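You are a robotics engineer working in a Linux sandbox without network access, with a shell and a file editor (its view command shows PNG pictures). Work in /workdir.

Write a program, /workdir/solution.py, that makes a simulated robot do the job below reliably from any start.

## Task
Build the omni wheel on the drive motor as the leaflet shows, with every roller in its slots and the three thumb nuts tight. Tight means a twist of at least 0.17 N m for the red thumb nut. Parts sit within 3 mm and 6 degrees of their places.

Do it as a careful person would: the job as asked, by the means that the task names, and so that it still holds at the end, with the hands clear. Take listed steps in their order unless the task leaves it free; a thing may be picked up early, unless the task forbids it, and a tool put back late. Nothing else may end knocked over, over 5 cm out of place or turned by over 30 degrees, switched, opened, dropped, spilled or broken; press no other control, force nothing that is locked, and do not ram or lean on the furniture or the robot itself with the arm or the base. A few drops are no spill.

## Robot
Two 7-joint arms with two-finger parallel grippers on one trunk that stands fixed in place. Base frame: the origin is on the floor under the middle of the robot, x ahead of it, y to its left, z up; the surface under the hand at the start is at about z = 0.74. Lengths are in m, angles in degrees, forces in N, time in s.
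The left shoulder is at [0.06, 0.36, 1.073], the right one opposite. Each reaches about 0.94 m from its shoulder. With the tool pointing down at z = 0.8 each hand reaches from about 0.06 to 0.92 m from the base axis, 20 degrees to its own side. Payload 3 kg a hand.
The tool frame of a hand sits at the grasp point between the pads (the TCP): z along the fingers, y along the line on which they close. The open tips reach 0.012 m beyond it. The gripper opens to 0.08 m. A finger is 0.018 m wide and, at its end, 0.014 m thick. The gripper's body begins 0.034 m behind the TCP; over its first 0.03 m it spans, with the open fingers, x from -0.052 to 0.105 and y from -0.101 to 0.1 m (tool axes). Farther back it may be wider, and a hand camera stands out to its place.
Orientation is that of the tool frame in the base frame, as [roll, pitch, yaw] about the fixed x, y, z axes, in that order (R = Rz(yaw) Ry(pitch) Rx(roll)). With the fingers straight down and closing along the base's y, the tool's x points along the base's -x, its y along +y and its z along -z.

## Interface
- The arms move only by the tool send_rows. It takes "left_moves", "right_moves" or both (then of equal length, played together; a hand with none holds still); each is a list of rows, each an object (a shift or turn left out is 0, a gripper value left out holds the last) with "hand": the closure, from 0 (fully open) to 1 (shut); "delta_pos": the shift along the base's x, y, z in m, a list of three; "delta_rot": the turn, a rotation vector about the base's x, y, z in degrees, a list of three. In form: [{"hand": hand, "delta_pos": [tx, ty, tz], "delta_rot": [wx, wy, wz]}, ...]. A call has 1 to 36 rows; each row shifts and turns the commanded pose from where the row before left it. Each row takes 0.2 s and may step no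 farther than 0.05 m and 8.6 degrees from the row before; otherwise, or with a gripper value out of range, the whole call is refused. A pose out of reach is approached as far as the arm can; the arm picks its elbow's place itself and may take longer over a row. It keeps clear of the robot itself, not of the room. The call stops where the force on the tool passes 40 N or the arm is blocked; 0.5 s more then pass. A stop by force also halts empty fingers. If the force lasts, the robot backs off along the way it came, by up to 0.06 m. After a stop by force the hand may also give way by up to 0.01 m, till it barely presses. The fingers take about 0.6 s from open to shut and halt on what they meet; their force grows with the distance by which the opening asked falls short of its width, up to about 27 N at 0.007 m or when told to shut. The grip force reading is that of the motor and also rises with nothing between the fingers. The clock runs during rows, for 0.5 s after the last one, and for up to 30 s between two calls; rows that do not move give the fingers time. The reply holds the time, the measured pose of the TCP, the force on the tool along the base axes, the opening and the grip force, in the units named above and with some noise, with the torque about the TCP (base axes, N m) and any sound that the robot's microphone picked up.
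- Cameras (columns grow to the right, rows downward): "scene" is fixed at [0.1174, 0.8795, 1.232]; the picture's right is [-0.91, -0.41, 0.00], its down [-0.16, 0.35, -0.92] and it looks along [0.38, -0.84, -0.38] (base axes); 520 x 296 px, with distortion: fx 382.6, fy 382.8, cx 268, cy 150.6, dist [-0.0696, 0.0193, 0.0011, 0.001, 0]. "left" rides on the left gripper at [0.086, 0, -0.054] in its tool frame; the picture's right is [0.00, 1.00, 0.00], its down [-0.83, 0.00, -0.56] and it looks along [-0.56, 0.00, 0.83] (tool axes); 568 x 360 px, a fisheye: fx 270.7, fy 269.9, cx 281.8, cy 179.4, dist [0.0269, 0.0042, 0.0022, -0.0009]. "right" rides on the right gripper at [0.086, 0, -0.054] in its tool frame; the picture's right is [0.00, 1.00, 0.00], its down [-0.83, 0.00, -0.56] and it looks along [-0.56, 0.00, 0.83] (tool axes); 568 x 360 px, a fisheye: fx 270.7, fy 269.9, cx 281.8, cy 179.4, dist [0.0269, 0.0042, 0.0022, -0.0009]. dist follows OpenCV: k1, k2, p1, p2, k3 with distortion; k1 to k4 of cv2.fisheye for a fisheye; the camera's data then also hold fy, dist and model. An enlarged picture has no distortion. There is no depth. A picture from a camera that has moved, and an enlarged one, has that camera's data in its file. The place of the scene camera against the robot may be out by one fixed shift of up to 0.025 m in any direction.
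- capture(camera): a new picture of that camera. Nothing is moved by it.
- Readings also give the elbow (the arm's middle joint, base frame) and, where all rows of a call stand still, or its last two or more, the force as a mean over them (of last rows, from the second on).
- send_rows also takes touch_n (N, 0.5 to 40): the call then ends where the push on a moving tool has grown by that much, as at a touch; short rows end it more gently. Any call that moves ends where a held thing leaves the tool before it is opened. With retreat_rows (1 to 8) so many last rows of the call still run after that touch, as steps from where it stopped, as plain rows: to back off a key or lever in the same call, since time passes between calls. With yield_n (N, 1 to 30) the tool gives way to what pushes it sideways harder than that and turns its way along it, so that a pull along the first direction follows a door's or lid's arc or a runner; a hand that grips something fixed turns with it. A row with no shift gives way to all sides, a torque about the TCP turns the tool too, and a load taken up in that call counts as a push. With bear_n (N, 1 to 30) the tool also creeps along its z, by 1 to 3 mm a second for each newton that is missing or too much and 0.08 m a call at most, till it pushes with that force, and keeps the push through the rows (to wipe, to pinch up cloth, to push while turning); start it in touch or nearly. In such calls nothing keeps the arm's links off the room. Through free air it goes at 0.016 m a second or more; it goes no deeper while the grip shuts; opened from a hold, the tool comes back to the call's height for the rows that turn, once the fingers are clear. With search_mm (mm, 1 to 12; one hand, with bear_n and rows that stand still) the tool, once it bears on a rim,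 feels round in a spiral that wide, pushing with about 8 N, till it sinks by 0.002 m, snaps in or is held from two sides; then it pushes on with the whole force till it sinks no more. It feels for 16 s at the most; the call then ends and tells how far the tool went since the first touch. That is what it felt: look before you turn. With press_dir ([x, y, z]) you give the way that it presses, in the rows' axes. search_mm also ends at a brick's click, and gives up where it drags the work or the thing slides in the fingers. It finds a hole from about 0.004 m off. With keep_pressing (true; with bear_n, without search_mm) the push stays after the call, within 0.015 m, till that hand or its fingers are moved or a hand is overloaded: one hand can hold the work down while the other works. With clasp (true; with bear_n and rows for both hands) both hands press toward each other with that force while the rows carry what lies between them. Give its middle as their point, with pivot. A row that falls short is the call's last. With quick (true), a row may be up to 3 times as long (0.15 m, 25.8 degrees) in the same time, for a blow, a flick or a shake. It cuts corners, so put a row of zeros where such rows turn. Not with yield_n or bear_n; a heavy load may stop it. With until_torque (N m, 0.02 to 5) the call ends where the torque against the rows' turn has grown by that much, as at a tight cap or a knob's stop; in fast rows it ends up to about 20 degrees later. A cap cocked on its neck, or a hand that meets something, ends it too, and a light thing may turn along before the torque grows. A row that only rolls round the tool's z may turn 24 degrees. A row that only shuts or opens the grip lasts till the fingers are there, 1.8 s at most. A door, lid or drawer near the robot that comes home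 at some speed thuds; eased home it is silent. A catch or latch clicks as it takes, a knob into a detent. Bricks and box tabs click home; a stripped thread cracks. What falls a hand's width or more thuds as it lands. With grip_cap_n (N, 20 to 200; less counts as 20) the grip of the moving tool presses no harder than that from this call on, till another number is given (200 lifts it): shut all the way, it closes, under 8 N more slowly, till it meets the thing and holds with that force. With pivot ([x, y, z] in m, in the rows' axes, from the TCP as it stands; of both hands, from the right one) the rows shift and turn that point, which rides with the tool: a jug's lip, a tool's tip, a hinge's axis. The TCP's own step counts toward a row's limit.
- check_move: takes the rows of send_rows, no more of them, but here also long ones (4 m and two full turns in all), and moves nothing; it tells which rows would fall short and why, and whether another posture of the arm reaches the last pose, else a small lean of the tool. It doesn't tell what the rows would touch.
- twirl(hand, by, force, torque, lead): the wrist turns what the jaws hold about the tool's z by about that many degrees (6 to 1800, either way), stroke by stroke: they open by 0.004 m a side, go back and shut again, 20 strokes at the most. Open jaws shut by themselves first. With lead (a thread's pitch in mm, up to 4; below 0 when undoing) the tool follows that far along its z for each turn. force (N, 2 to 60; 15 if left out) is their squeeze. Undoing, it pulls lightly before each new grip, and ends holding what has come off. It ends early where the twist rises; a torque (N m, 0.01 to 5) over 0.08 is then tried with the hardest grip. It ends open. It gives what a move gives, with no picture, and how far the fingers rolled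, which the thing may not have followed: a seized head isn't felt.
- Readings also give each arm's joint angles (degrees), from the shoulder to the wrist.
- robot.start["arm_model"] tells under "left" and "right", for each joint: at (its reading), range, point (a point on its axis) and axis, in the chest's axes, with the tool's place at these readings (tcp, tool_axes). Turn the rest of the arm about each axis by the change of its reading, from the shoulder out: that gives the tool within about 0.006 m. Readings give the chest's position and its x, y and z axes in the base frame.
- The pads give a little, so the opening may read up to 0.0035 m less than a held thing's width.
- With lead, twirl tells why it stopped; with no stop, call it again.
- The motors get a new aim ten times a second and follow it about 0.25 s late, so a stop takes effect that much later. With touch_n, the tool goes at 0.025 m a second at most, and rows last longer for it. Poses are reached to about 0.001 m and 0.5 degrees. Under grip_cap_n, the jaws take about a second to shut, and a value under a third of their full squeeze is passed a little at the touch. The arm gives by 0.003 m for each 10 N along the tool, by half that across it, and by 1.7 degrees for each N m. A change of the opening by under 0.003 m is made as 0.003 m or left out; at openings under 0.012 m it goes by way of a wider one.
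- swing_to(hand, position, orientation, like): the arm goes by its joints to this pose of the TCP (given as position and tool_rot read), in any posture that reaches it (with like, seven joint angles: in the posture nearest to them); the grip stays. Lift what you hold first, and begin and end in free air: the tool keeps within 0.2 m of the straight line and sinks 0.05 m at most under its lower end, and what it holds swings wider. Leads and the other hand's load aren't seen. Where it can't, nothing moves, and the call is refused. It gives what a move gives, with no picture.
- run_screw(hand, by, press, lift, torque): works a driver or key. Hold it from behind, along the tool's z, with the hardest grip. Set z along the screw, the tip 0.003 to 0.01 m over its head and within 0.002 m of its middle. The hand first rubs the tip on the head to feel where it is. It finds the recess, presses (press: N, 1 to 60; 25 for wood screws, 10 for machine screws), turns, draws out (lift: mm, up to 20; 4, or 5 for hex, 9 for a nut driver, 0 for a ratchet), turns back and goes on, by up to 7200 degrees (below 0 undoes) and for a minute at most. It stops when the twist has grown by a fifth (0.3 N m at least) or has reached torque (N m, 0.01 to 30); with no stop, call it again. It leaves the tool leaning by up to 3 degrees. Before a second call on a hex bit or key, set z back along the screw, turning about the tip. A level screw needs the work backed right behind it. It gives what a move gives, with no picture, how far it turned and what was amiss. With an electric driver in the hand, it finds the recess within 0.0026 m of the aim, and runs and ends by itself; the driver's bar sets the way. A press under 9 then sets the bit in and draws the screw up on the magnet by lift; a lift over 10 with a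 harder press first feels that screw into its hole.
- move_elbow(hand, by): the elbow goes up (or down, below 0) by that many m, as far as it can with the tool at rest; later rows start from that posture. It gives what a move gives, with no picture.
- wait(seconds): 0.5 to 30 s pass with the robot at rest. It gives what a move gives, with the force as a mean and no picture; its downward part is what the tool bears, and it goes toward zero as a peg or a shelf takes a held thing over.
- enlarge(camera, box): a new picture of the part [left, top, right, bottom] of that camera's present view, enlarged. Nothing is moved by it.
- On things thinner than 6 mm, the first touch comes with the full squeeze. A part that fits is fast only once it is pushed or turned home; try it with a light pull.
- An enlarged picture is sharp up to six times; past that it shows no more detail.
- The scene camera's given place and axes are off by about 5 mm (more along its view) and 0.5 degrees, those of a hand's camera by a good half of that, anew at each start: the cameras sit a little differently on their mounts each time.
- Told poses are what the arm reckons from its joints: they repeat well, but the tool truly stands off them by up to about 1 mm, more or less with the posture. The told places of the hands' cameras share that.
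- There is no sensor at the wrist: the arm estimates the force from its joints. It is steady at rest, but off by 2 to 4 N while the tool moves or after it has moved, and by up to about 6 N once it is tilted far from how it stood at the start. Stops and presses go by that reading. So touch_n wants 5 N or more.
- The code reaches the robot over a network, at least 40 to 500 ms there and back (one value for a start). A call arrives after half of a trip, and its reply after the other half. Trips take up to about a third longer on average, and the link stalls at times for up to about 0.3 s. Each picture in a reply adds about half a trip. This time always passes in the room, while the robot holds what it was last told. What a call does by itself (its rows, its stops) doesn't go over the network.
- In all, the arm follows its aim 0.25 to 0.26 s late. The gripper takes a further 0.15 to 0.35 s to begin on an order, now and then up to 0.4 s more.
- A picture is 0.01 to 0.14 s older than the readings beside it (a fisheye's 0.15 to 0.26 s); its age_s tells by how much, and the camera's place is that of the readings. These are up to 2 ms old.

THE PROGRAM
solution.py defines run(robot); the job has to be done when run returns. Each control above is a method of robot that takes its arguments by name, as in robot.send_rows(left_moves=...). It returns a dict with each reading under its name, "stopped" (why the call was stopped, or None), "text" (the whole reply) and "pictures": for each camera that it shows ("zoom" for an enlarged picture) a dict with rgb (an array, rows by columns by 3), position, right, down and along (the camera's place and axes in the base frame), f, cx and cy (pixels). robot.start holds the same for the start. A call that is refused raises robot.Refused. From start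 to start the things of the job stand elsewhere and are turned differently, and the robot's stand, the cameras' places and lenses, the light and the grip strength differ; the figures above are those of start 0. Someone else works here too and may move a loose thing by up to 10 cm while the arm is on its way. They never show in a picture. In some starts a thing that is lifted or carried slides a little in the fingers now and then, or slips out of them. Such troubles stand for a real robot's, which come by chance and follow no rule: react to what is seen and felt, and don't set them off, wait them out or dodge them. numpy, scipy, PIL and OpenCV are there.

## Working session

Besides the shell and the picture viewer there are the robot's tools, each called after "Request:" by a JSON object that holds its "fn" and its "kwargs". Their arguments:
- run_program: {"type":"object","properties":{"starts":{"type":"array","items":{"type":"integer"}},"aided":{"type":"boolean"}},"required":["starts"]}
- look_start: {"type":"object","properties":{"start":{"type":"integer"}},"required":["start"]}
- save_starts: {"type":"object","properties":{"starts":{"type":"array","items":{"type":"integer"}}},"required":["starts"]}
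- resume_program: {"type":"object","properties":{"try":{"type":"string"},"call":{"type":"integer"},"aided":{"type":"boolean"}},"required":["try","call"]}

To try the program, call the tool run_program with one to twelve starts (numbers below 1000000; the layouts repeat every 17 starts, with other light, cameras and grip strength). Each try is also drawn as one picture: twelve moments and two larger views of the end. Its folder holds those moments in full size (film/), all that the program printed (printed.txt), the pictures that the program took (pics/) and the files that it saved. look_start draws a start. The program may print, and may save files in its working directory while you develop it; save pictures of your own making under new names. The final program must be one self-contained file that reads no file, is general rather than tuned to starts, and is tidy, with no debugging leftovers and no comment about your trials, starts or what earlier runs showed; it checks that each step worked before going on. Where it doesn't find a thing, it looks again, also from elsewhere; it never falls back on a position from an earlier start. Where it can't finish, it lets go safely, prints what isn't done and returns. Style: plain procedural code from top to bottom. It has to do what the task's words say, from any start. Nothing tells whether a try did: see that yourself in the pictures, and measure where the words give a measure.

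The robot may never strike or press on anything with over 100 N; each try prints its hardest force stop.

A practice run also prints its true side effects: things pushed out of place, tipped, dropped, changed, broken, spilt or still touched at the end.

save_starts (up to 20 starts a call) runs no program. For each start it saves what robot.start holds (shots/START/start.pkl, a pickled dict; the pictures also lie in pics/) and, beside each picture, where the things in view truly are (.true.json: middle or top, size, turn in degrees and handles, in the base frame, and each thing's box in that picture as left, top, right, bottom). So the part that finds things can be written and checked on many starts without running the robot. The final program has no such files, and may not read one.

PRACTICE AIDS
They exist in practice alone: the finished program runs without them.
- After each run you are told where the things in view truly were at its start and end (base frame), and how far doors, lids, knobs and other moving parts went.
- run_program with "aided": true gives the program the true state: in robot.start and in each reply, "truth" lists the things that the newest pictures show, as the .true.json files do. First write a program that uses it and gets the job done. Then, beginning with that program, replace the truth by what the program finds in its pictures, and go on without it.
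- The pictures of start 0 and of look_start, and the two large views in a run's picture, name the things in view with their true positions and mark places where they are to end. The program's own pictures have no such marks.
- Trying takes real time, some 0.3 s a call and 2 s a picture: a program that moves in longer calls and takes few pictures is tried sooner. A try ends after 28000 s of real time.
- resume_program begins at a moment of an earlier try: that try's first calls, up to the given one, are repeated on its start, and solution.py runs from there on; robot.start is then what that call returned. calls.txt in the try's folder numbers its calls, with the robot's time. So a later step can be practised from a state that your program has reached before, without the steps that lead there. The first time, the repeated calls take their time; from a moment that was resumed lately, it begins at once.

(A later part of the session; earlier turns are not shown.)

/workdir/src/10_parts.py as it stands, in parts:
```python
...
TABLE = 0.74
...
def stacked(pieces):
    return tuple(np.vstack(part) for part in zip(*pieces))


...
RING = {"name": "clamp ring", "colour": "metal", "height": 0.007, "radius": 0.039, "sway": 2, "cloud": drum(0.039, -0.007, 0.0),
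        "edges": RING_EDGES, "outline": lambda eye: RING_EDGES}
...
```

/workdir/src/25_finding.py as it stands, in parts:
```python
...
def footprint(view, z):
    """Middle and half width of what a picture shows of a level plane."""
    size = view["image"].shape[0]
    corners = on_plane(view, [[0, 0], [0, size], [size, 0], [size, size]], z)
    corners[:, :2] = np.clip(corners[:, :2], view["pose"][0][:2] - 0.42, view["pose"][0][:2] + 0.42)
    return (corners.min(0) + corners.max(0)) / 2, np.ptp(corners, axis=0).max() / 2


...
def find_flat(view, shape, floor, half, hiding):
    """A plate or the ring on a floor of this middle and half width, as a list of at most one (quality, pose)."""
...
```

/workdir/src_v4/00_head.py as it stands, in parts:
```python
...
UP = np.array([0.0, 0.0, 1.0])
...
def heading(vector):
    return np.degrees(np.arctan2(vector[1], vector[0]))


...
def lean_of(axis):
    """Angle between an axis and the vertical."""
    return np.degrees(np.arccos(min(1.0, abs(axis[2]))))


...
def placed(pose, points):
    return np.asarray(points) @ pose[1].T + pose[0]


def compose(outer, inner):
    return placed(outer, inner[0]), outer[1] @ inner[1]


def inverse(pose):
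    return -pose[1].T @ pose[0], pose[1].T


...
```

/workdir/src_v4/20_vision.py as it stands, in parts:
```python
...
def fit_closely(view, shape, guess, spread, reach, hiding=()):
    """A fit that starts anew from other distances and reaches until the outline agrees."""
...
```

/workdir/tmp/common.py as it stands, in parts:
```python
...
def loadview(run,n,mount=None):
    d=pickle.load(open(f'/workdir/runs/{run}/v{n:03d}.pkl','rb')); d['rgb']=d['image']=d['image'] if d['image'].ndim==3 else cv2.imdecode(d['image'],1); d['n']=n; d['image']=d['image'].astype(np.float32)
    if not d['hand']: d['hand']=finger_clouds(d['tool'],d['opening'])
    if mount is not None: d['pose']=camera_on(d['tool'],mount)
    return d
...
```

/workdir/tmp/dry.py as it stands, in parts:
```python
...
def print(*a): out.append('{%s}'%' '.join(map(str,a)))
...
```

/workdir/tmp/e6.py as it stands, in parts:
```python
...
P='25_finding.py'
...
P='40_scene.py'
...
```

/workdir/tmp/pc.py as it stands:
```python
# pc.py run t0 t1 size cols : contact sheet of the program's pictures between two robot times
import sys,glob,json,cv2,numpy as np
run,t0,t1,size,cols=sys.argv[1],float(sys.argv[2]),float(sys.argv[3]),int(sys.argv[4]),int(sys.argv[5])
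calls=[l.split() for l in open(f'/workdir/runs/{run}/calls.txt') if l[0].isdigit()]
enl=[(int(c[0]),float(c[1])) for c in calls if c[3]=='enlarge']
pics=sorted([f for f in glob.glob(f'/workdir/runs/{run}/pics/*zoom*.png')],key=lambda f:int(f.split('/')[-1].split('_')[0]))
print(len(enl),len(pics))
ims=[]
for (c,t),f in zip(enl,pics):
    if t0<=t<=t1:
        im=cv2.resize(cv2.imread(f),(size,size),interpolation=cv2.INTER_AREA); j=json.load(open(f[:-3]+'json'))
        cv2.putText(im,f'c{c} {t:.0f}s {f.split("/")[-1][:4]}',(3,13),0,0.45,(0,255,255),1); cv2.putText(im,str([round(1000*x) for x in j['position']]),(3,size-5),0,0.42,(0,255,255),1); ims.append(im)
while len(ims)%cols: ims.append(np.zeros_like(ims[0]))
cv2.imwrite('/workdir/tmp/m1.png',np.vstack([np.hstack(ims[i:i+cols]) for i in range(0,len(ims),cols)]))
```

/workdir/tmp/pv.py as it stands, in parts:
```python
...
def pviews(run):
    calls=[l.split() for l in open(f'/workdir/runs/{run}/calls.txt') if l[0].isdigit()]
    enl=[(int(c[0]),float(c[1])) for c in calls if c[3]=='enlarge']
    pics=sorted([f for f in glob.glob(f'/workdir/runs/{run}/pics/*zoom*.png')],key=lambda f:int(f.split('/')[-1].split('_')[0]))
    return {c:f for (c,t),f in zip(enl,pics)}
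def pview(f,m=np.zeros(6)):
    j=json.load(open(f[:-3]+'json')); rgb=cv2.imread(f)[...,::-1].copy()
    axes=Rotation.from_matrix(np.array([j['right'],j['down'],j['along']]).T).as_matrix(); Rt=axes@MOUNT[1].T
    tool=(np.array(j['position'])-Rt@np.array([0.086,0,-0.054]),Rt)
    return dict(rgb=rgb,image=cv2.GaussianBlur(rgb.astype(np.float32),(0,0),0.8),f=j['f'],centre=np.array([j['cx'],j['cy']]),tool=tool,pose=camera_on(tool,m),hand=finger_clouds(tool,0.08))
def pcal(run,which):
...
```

View /workdir/tmp/m1.png

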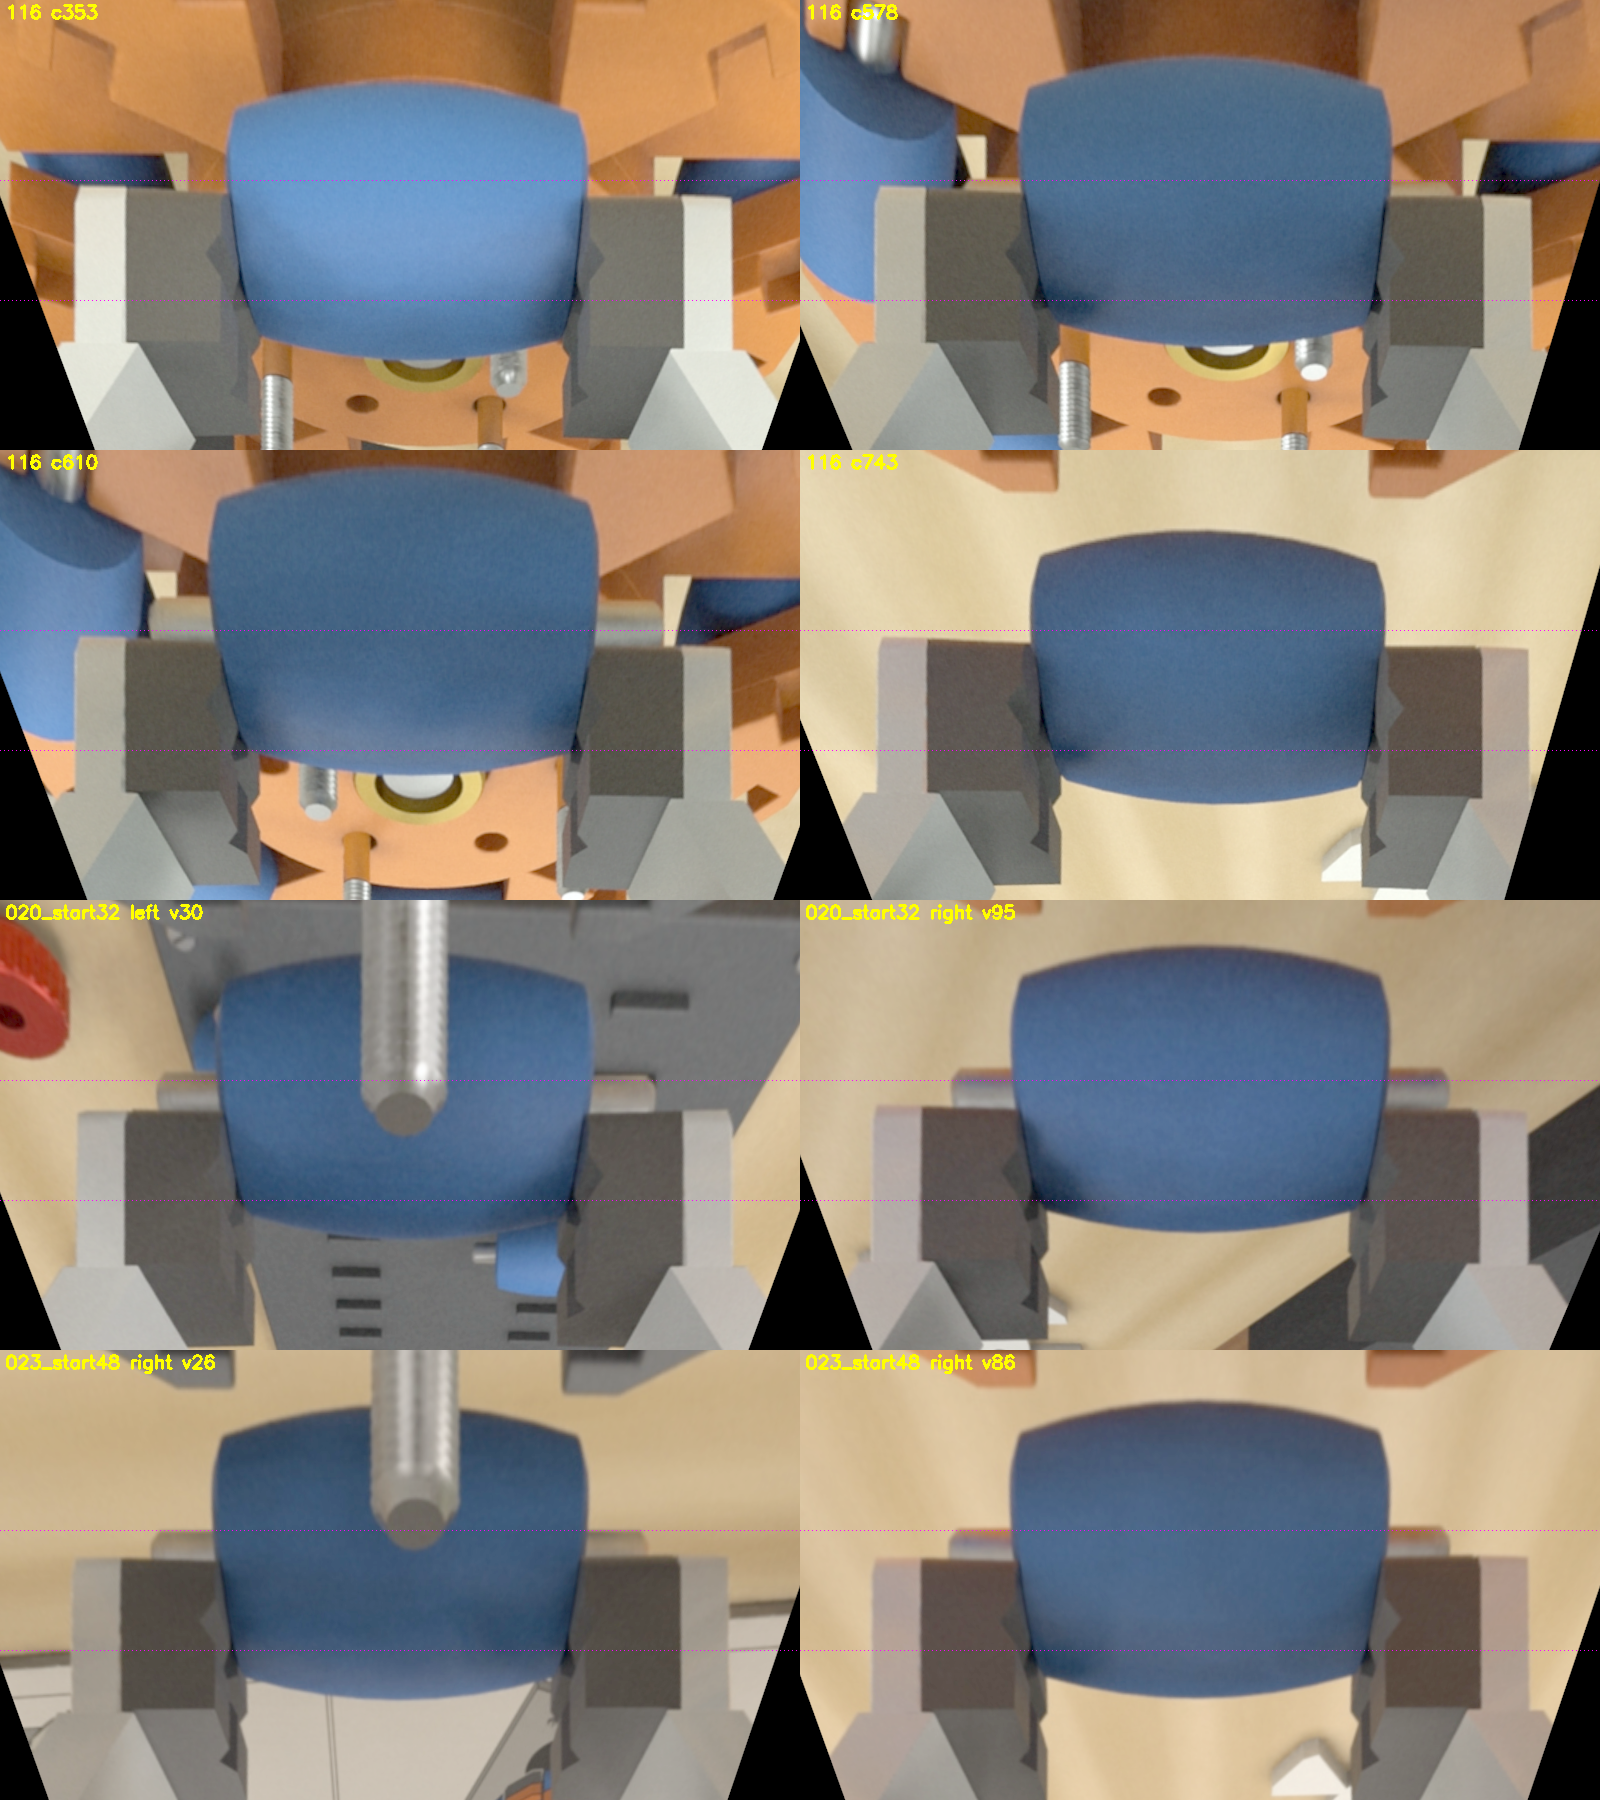

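```bash
cd /workdir && cat > tmp/t1.py <<'E'
exec(open('/workdir/tmp/pv.py').read())
run='030_start109'; P=pviews(run); M=pcal(run,0); pickle.dump(M,open('tmp/m109.pkl','wb'))
E
python3 tmp/t1.py; python3 tmp/pc.py 030_start109 1130 1480 240 8
```

```text
030_start109 right [-2.62 -3.47  8.96] [-0.43  0.34 -0.64] [495.22 -29.23 740.65] q 0.62
030_start109 left [ 6.43 -2.21 -3.16] [ 0.07 -0.17 -0.19] [493.35 -26.96 740.79] q 0.78
275 275
```

View /workdir/tmp/m1.png

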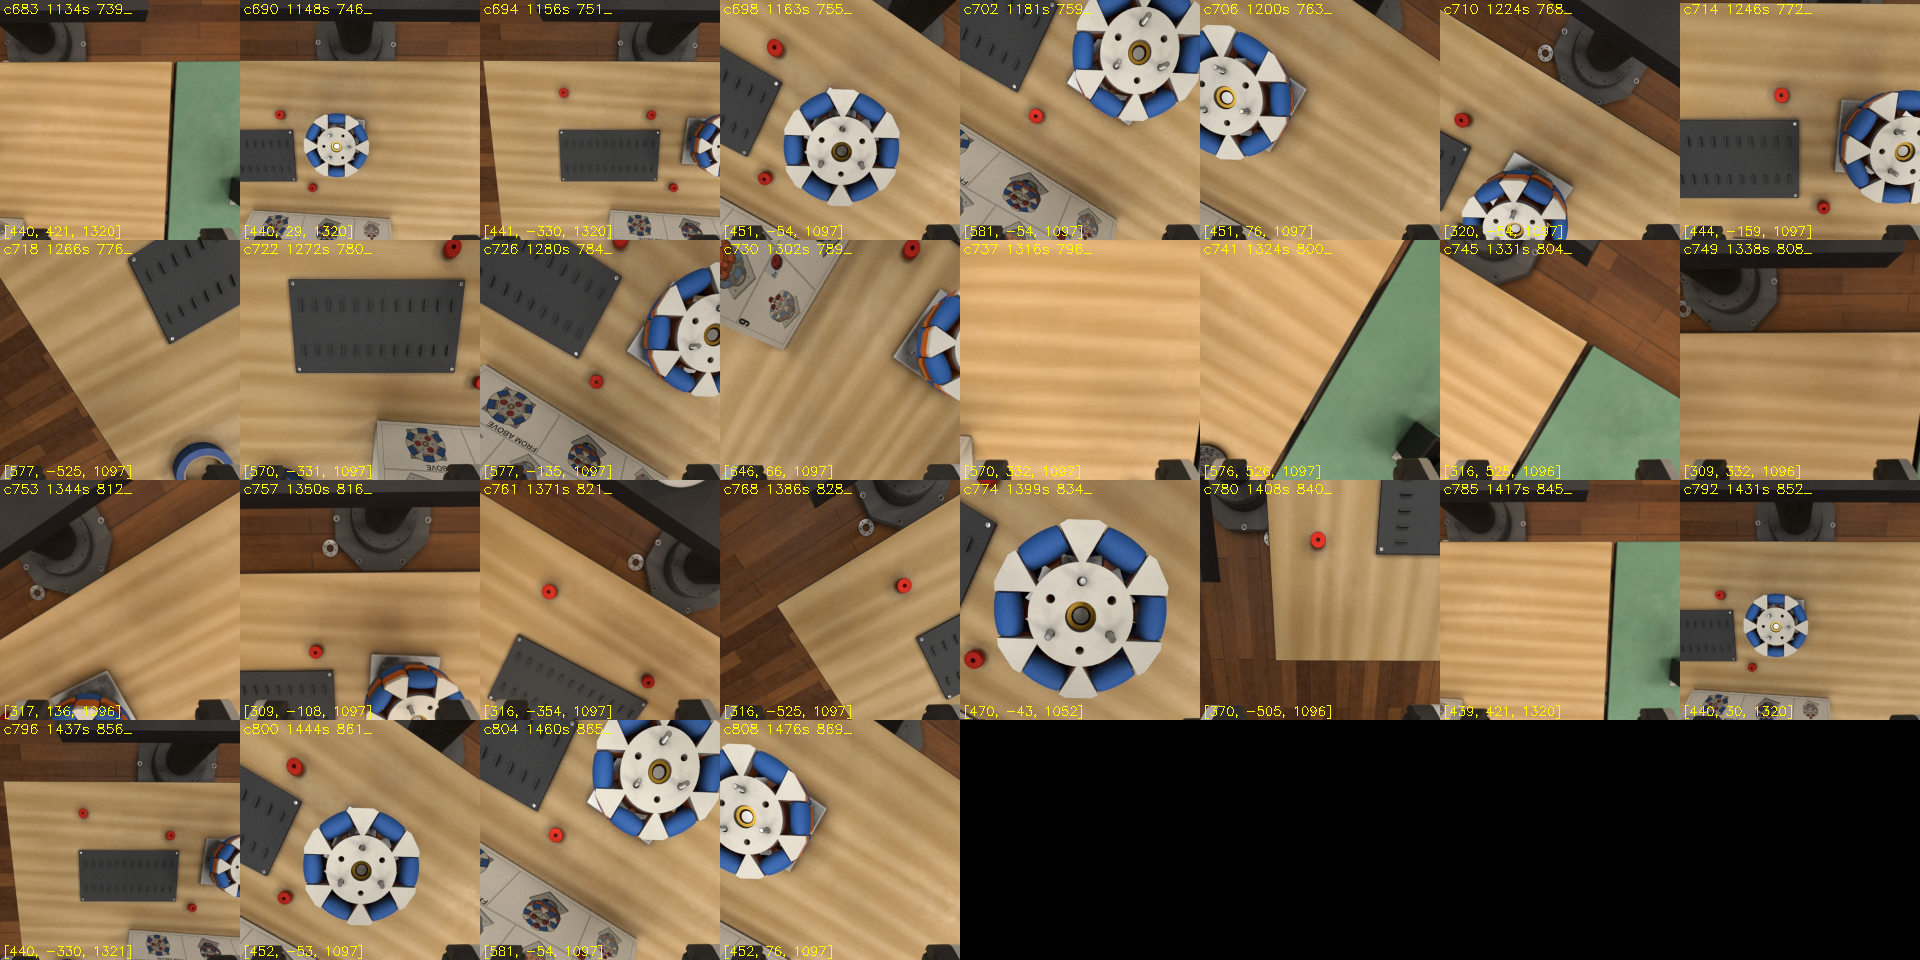

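```bash
cd /workdir && python3 tmp/pc.py 030_start109 1040 1125 400 4; sed -n 640,682p runs/030_start109/calls.txt | awk '{printf "%s %s %s; ",$1,$2,$4}'; cat > tmp/t1.py <<'E'
exec(open('/workdir/tmp/pv.py').read())
run='030_start109'; P=pviews(run); M=pickle.load(open('tmp/m109.pkl','rb'))
for c in sorted(P):
  if 640<c<683:
    v=pview(P[c],M['right']); r=find_flat(v,RING,*footprint(v,TABLE),[])
    print(c,v['tool'][0]*1000,'lean %.0f yaw %.0f'%(lean_of(v['tool'][1][:,2]),heading(-v['tool'][1][:,0])),v['tool'][1][:,2],[(p[0]*1000,round(q,2),placed(inverse(v['tool']),p[0])*1000) for q,p in r])
E
python3 tmp/t1.py
```

```text
275 275
640 1049.3 wait; 641 1049.6 enlarge; 642 1052.3 swing_to; 643 1054.1 send_rows; 644 1055.5 wait; 645 1055.9 enlarge; 646 1058.5 send_rows; 647 1059.8 wait; 648 1060.2 enlarge; 649 1063.5 send_rows; 650 1064.5 send_rows; 651 1066.4 send_rows; 652 1068.5 send_rows; 653 1072.4 send_rows; 654 1074.2 swing_to; 655 1075.2 send_rows; 656 1076.6 wait; 657 1076.9 enlarge; 658 1089.1 swing_to; 659 1091.0 send_rows; 660 1092.3 wait; 661 1092.7 enlarge; 662 1095.4 swing_to; 663 1097.2 send_rows; 664 1098.6 wait; 665 1099.0 enlarge; 666 1101.6 send_rows; 667 1103.0 wait; 668 1103.3 enlarge; 669 1106.5 send_rows; 670 1107.6 send_rows; 671 1109.9 send_rows; 672 1111.9 send_rows; 673 1115.8 send_rows; 674 1117.5 swing_to; 675 1118.6 send_rows; 676 1119.9 wait; 677 1120.3 enlarge; 678 1125.3 swing_to; 679 1128.1 swing_to; 680 1130.0 swing_to; 681 1131.8 send_rows; 682 1133.1 wait; 641 [528.23 -27.71 971.71] lean 20 yaw 0 [-0.34  0.   -0.94] []
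645 [ 393.29 -207.92  853.38] lean 30 yaw 2 [-0.51 -0.02 -0.86] [(array([ 334.28, -210.18,  747.  ]), np.float64(0.95), array([ -2.96,   0.06, 121.64]))]
648 [ 357.61 -210.73  788.04] lean 30 yaw 2 [-0.51 -0.02 -0.86] []
657 [ 352.33 -211.13 1016.99] lean 20 yaw 0 [-0.34  0.   -0.94] [(array([ 299.77, -210.75,  747.  ]), np.float64(0.96), array([-42.31,   0.24, 271.79]))]
661 [523.44 -10.44 971.65] lean 20 yaw 30 [-0.29 -0.17 -0.94] []
665 [ 359.6  -209.66  853.75] lean 30 yaw 3 [-0.5  -0.03 -0.86] [(array([ 300.09, -212.36,  747.  ]), np.float64(0.96), array([ -2.52,   0.58, 122.22]))]
668 [ 324.11 -213.08  787.74] lean 31 yaw 3 [-0.51 -0.01 -0.86] []
677 [ 317.38 -212.92 1016.72] lean 20 yaw 0 [-0.34  0.   -0.94] []
```

View /workdir/tmp/m1.png

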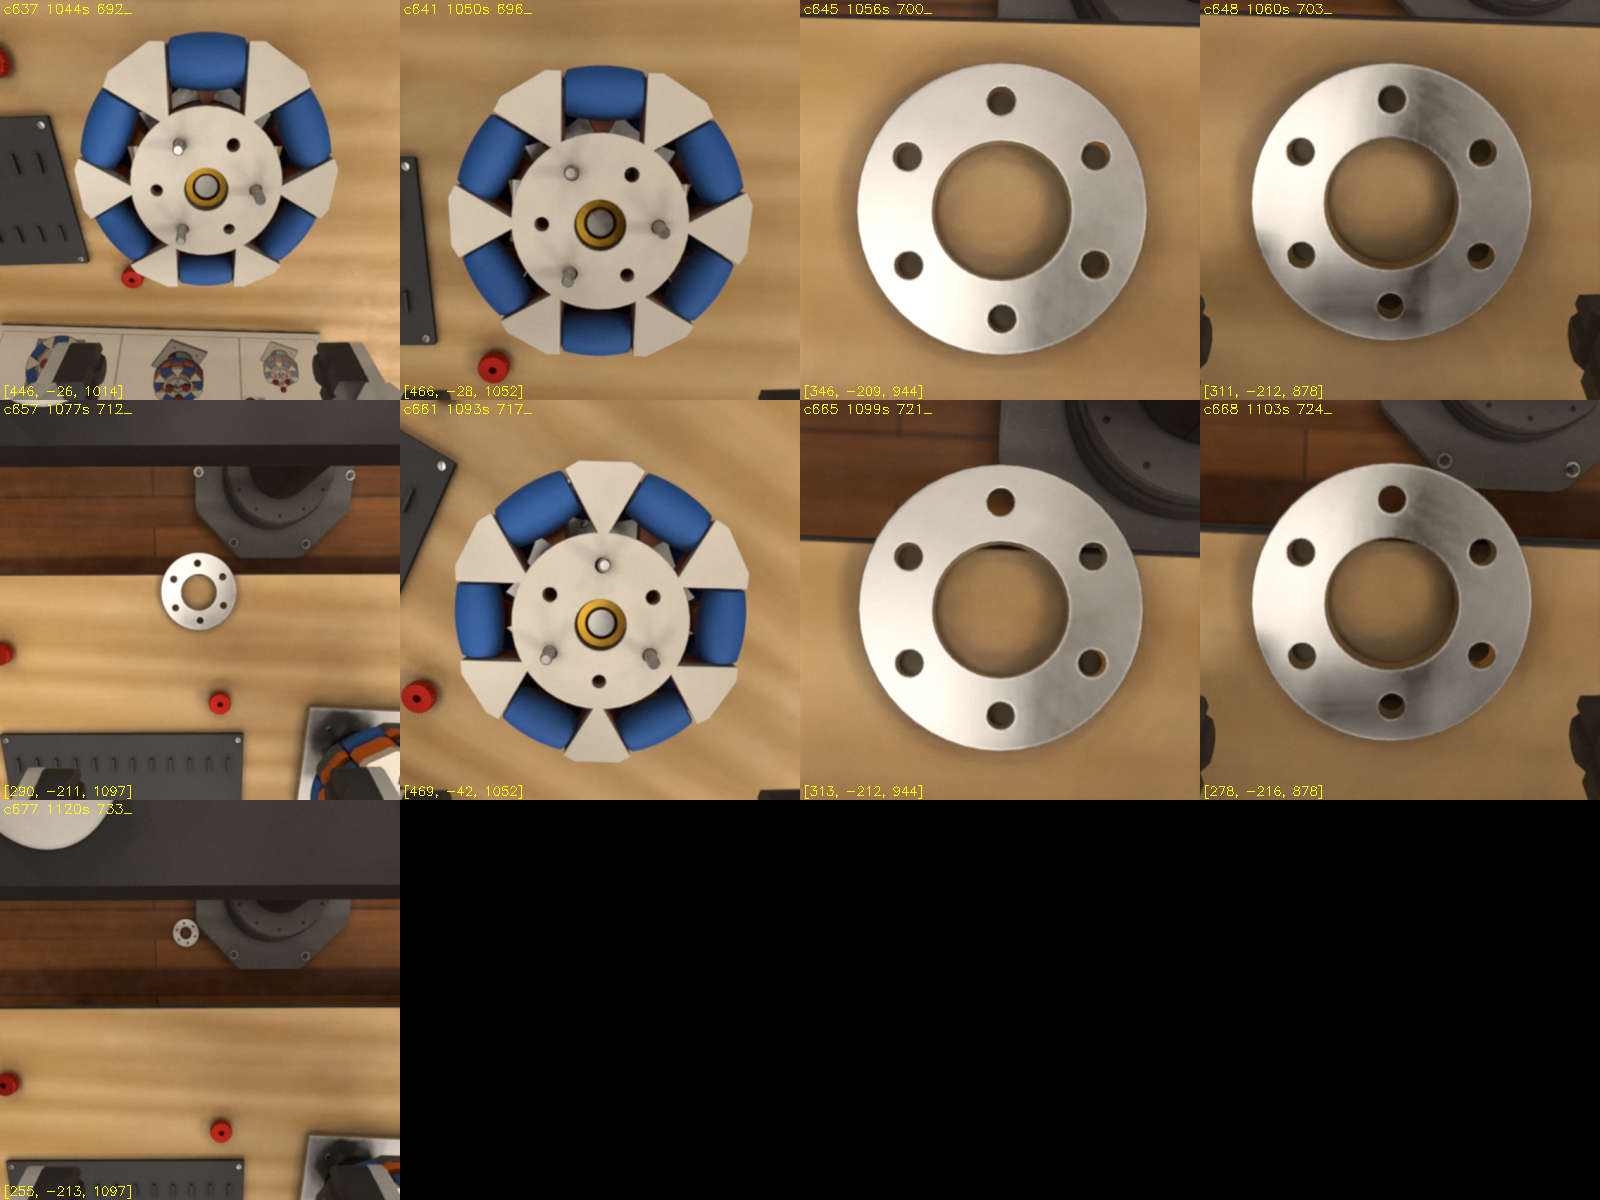

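```bash
cd /workdir && cat > tmp/fing.py <<'E'
exec(open('/workdir/tmp/pv.py').read())
import re,os
def finger_shape(width):
    half=width/2; pieces=[]
    for sign in (-1,1):
        ys=sign*(half+np.linspace(0.003,0.0132,20)); pieces.append((np.c_[np.full(20,0.009),ys,np.full(20,0.009)],np.tile(UP,(20,1)),np.tile([0,1.,0],(20,1))))
        zs=np.linspace(-0.003,0.0075,20); pieces.append((np.c_[np.full(20,0.009),np.full(20,sign*(half+0.0142)),zs],np.tile([0,sign,0.],(20,1)),np.tile(UP,(20,1))))
    e=stacked(pieces); return {'outline':lambda eye:e}
def offset(v,width):
    v=dict(v,hand=[],pose=compose(inverse(v['tool']),v['pose']))
    pose,q=fit_closely(v,finger_shape(width),(np.zeros(3),np.eye(3)),(0.003,0.003,0.01,0.01),0.003)
    return pose[0]*1000,q
E
cat > tmp/t1.py <<'E'
exec(open('/workdir/tmp/fing.py').read())
for run in sys.argv[1:]:
    if not os.path.exists(f'runs/{run}/log.txt'): continue
    res={'left':[],'right':[]}
    for f in sorted(glob.glob(f'runs/{run}/v*.pkl'))[:130]:
        n=int(f[-7:-4]); d=pickle.load(open(f,'rb'))
        if 0.036<d['opening']<0.038 and len(res[d['side']])<8:
            v=loadview(run,n); o,q=offset(v,d['opening']); 
            if q>0.6: res[d['side']].append(np.r_[o,q])
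    L=open(f'runs/{run}/log.txt').read()
    for h in res:
        if res[h]: a=np.array(res[h]); m=np.median(a,0); print(run,h,len(a),m,'perp %.2f'%(0.63*m[0]+0.77*m[2]),'sd',a.std(0)[:3], 'empty',L.count('closed to 0.0'),'met',L.count('met something'),flush=True)
E
(python3 tmp/t1.py $(ls runs | grep -E "^0(19|20)") 026_start14 > tmp/o1.txt 2>&1 & python3 tmp/t1.py $(ls runs | grep -E "^023") 027_start13 027_start12 027_start8 > tmp/o2.txt 2>&1; wait); cat tmp/o1.txt tmp/o2.txt
```

```text
019_start17 right 8 [ 0.58 -0.15 -0.27  0.97] perp 0.15 sd [0.23 0.06 0.19] empty 0 met 0
019_start20 left 6 [-0.06 -0.81  0.22  0.87] perp 0.13 sd [0.47 0.22 0.26] empty 0 met 0
019_start20 right 8 [ 0.45 -0.1  -0.66  0.93] perp -0.23 sd [4.74 0.88 4.13] empty 0 met 0
019_start22 left 8 [0.39 0.13 0.41 0.96] perp 0.56 sd [0.14 0.06 0.11] empty 0 met 0
019_start22 right 8 [ 0.57 -0.08  0.96  0.91] perp 1.10 sd [0.13 0.06 0.12] empty 0 met 0
019_start26 right 8 [ 1.16 -0.51  0.45  0.99] perp 1.08 sd [0.2  0.07 0.16] empty 0 met 0
020_start18 left 8 [-2.2  -0.82  2.2   0.9 ] perp 0.31 sd [3.28 1.36 2.59] empty 0 met 0
020_start18 right 8 [ 0.86 -0.29 -0.2   0.96] perp 0.39 sd [0.1  0.05 0.09] empty 0 met 0
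020_start19 left 8 [ 0.45 -0.07  0.37  0.94] perp 0.57 sd [0.27 0.03 0.22] empty 0 met 0
020_start19 right 8 [ 0.08 -0.69  0.56  0.97] perp 0.48 sd [0.05 0.02 0.04] empty 0 met 0
020_start21 right 8 [ 0.19 -0.3   0.35  0.95] perp 0.39 sd [1.05 0.09 0.88] empty 0 met 0
020_start23 right 8 [-0.31  0.13  0.2   0.85] perp -0.04 sd [1.03 0.43 0.85] empty 0 met 0
020_start24 right 8 [-0.06 -0.4   0.33  0.91] perp 0.21 sd [2.13 0.92 1.57] empty 0 met 1
020_start25 left 8 [ 0.65  0.13 -1.44  0.97] perp -0.69 sd [2.81 1.28 2.17] empty 0 met 0
020_start25 right 8 [-0.02 -0.22  0.64  0.82] perp 0.48 sd [2.09 0.89 1.64] empty 0 met 0
020_start27 right 8 [-0.23  0.07  0.44  0.84] perp 0.19 sd [2.62 1.31 2.05] empty 0 met 0
020_start28 left 6 [-1.82 -0.02  1.86  0.96] perp 0.28 sd [5.05 1.23 4.3 ] empty 0 met 0
020_start28 right 8 [ 0.63 -0.27  0.54  0.94] perp 0.81 sd [0.14 0.05 0.1 ] empty 0 met 0
020_start29 left 8 [0.34 0.1  0.69 0.95] perp 0.75 sd [4.89 1.35 3.76] empty 0 met 2
020_start29 right 8 [ 0.61 -0.26  1.08  0.91] perp 1.21 sd [2.79 1.17 2.38] empty 0 met 2
020_start30 left 8 [-0.15  0.32  0.11  0.97] perp -0.01 sd [2.82 1.32 2.41] empty 0 met 0
020_start30 right 2 [ 0.53 -0.31  0.77  0.93] perp 0.93 sd [0.07 0.03 0.03] empty 0 met 0
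020_start31 right 8 [ 0.16 -0.06  0.7   0.83] perp 0.64 sd [2.37 1.8  2.01] empty 0 met 1
020_start32 left 8 [ 0.33  0.4  -0.31  0.98] perp -0.03 sd [4.48 0.09 3.42] empty 1 met 0
020_start32 right 8 [ 0.38 -0.1  -0.03  0.88] perp 0.21 sd [1.99 0.89 1.49] empty 1 met 0
026_start14 left 6 [ 0.14  0.17 -0.27  0.99] perp -0.12 sd [6.46 0.05 5.16] empty 1 met 0
026_start14 right 8 [ 0.17 -0.11  1.02  0.91] perp 0.89 sd [0.2  0.05 0.17] empty 1 met 0
023_start33 right 8 [0.53 0.81 0.04 0.99] perp 0.36 sd [0.17 0.07 0.12] empty 0 met 0
023_start34 left 4 [ 0.1  -0.19 -0.35  0.98] perp -0.21 sd [0.07 0.04 0.03] empty 0 met 0
023_start34 right 8 [-0.07  0.4   0.15  0.98] perp 0.08 sd [0.21 0.02 0.16] empty 0 met 0
023_start37 left 8 [0.47 0.17 0.01 0.84] perp 0.30 sd [2.77 1.27 2.25] empty 0 met 0
023_start37 right 8 [ 0.18 -0.19  0.01  0.96] perp 0.12 sd [0.5  0.16 0.4 ] empty 0 met 0
023_start39 left 1 [-0.05  0.19 -0.19  1.  ] perp -0.18 sd [0. 0. 0.] empty 0 met 0
023_start40 right 8 [ 0.62 -0.5   0.4   0.93] perp 0.70 sd [0.16 0.06 0.12] empty 0 met 0
023_start42 left 8 [0.26 0.32 0.47 0.88] perp 0.52 sd [4.49 0.87 3.74] empty 0 met 0
023_start42 right 8 [0.04 0.35 0.54 0.96] perp 0.44 sd [0.12 0.05 0.09] empty 0 met 0
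023_start43 right 8 [ 1.54 -0.39 -0.4   0.86] perp 0.66 sd [4.66 1.18 3.74] empty 0 met 0
023_start46 left 8 [ 0.31 -0.03  0.29  0.97] perp 0.42 sd [2.88 1.11 2.43] empty 0 met 0
023_start46 right 8 [-0.03 -0.22 -0.06  0.91] perp -0.07 sd [4.72 0.95 4.09] empty 0 met 0
023_start47 left 8 [ 0.35  0.1  -0.21  0.94] perp 0.06 sd [2.56 0.79 2.12] empty 0 met 0
023_start47 right 8 [ 1.08 -0.02  0.78  0.96] perp 1.28 sd [2.54 1.31 2.1 ] empty 0 met 0
023_start48 right 8 [ 0.71 -0.05 -0.35  0.96] perp 0.18 sd [1.25 0.07 1.03] empty 0 met 0
023_start50 right 8 [ 0.4  -0.11  1.17  0.97] perp 1.15 sd [0.19 0.06 0.14] empty 0 met 0
023_start58 right 8 [-0.2  -0.72 -0.07  0.96] perp -0.18 sd [1.92 0.93 1.61] empty 0 met 1
027_start13 left 8 [0.57 0.04 0.98 0.99] perp 1.12 sd [0.07 0.04 0.07] empty 2 met 2
027_start13 right 7 [ 0.6  -0.46  0.62  0.88] perp 0.85 sd [2.71 1.24 2.23] empty 2 met 2
027_start12 left 6 [ 0.49  0.04 -0.34  0.94] perp 0.05 sd [5.11 0.97 4.12] empty 0 met 0
027_start12 right 8 [ 0.99 -0.36  0.45  0.94] perp 0.97 sd [4.66 1.18 3.71] empty 0 met 0
027_start8 left 7 [-5.41  0.22  4.78  1.  ] perp 0.27 sd [5.43 1.15 4.08] empty 0 met 0
027_start8 right 8 [ 0.49 -0.02  0.    0.99] perp 0.31 sd [2.12 0.85 1.81] empty 0 met 0
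```

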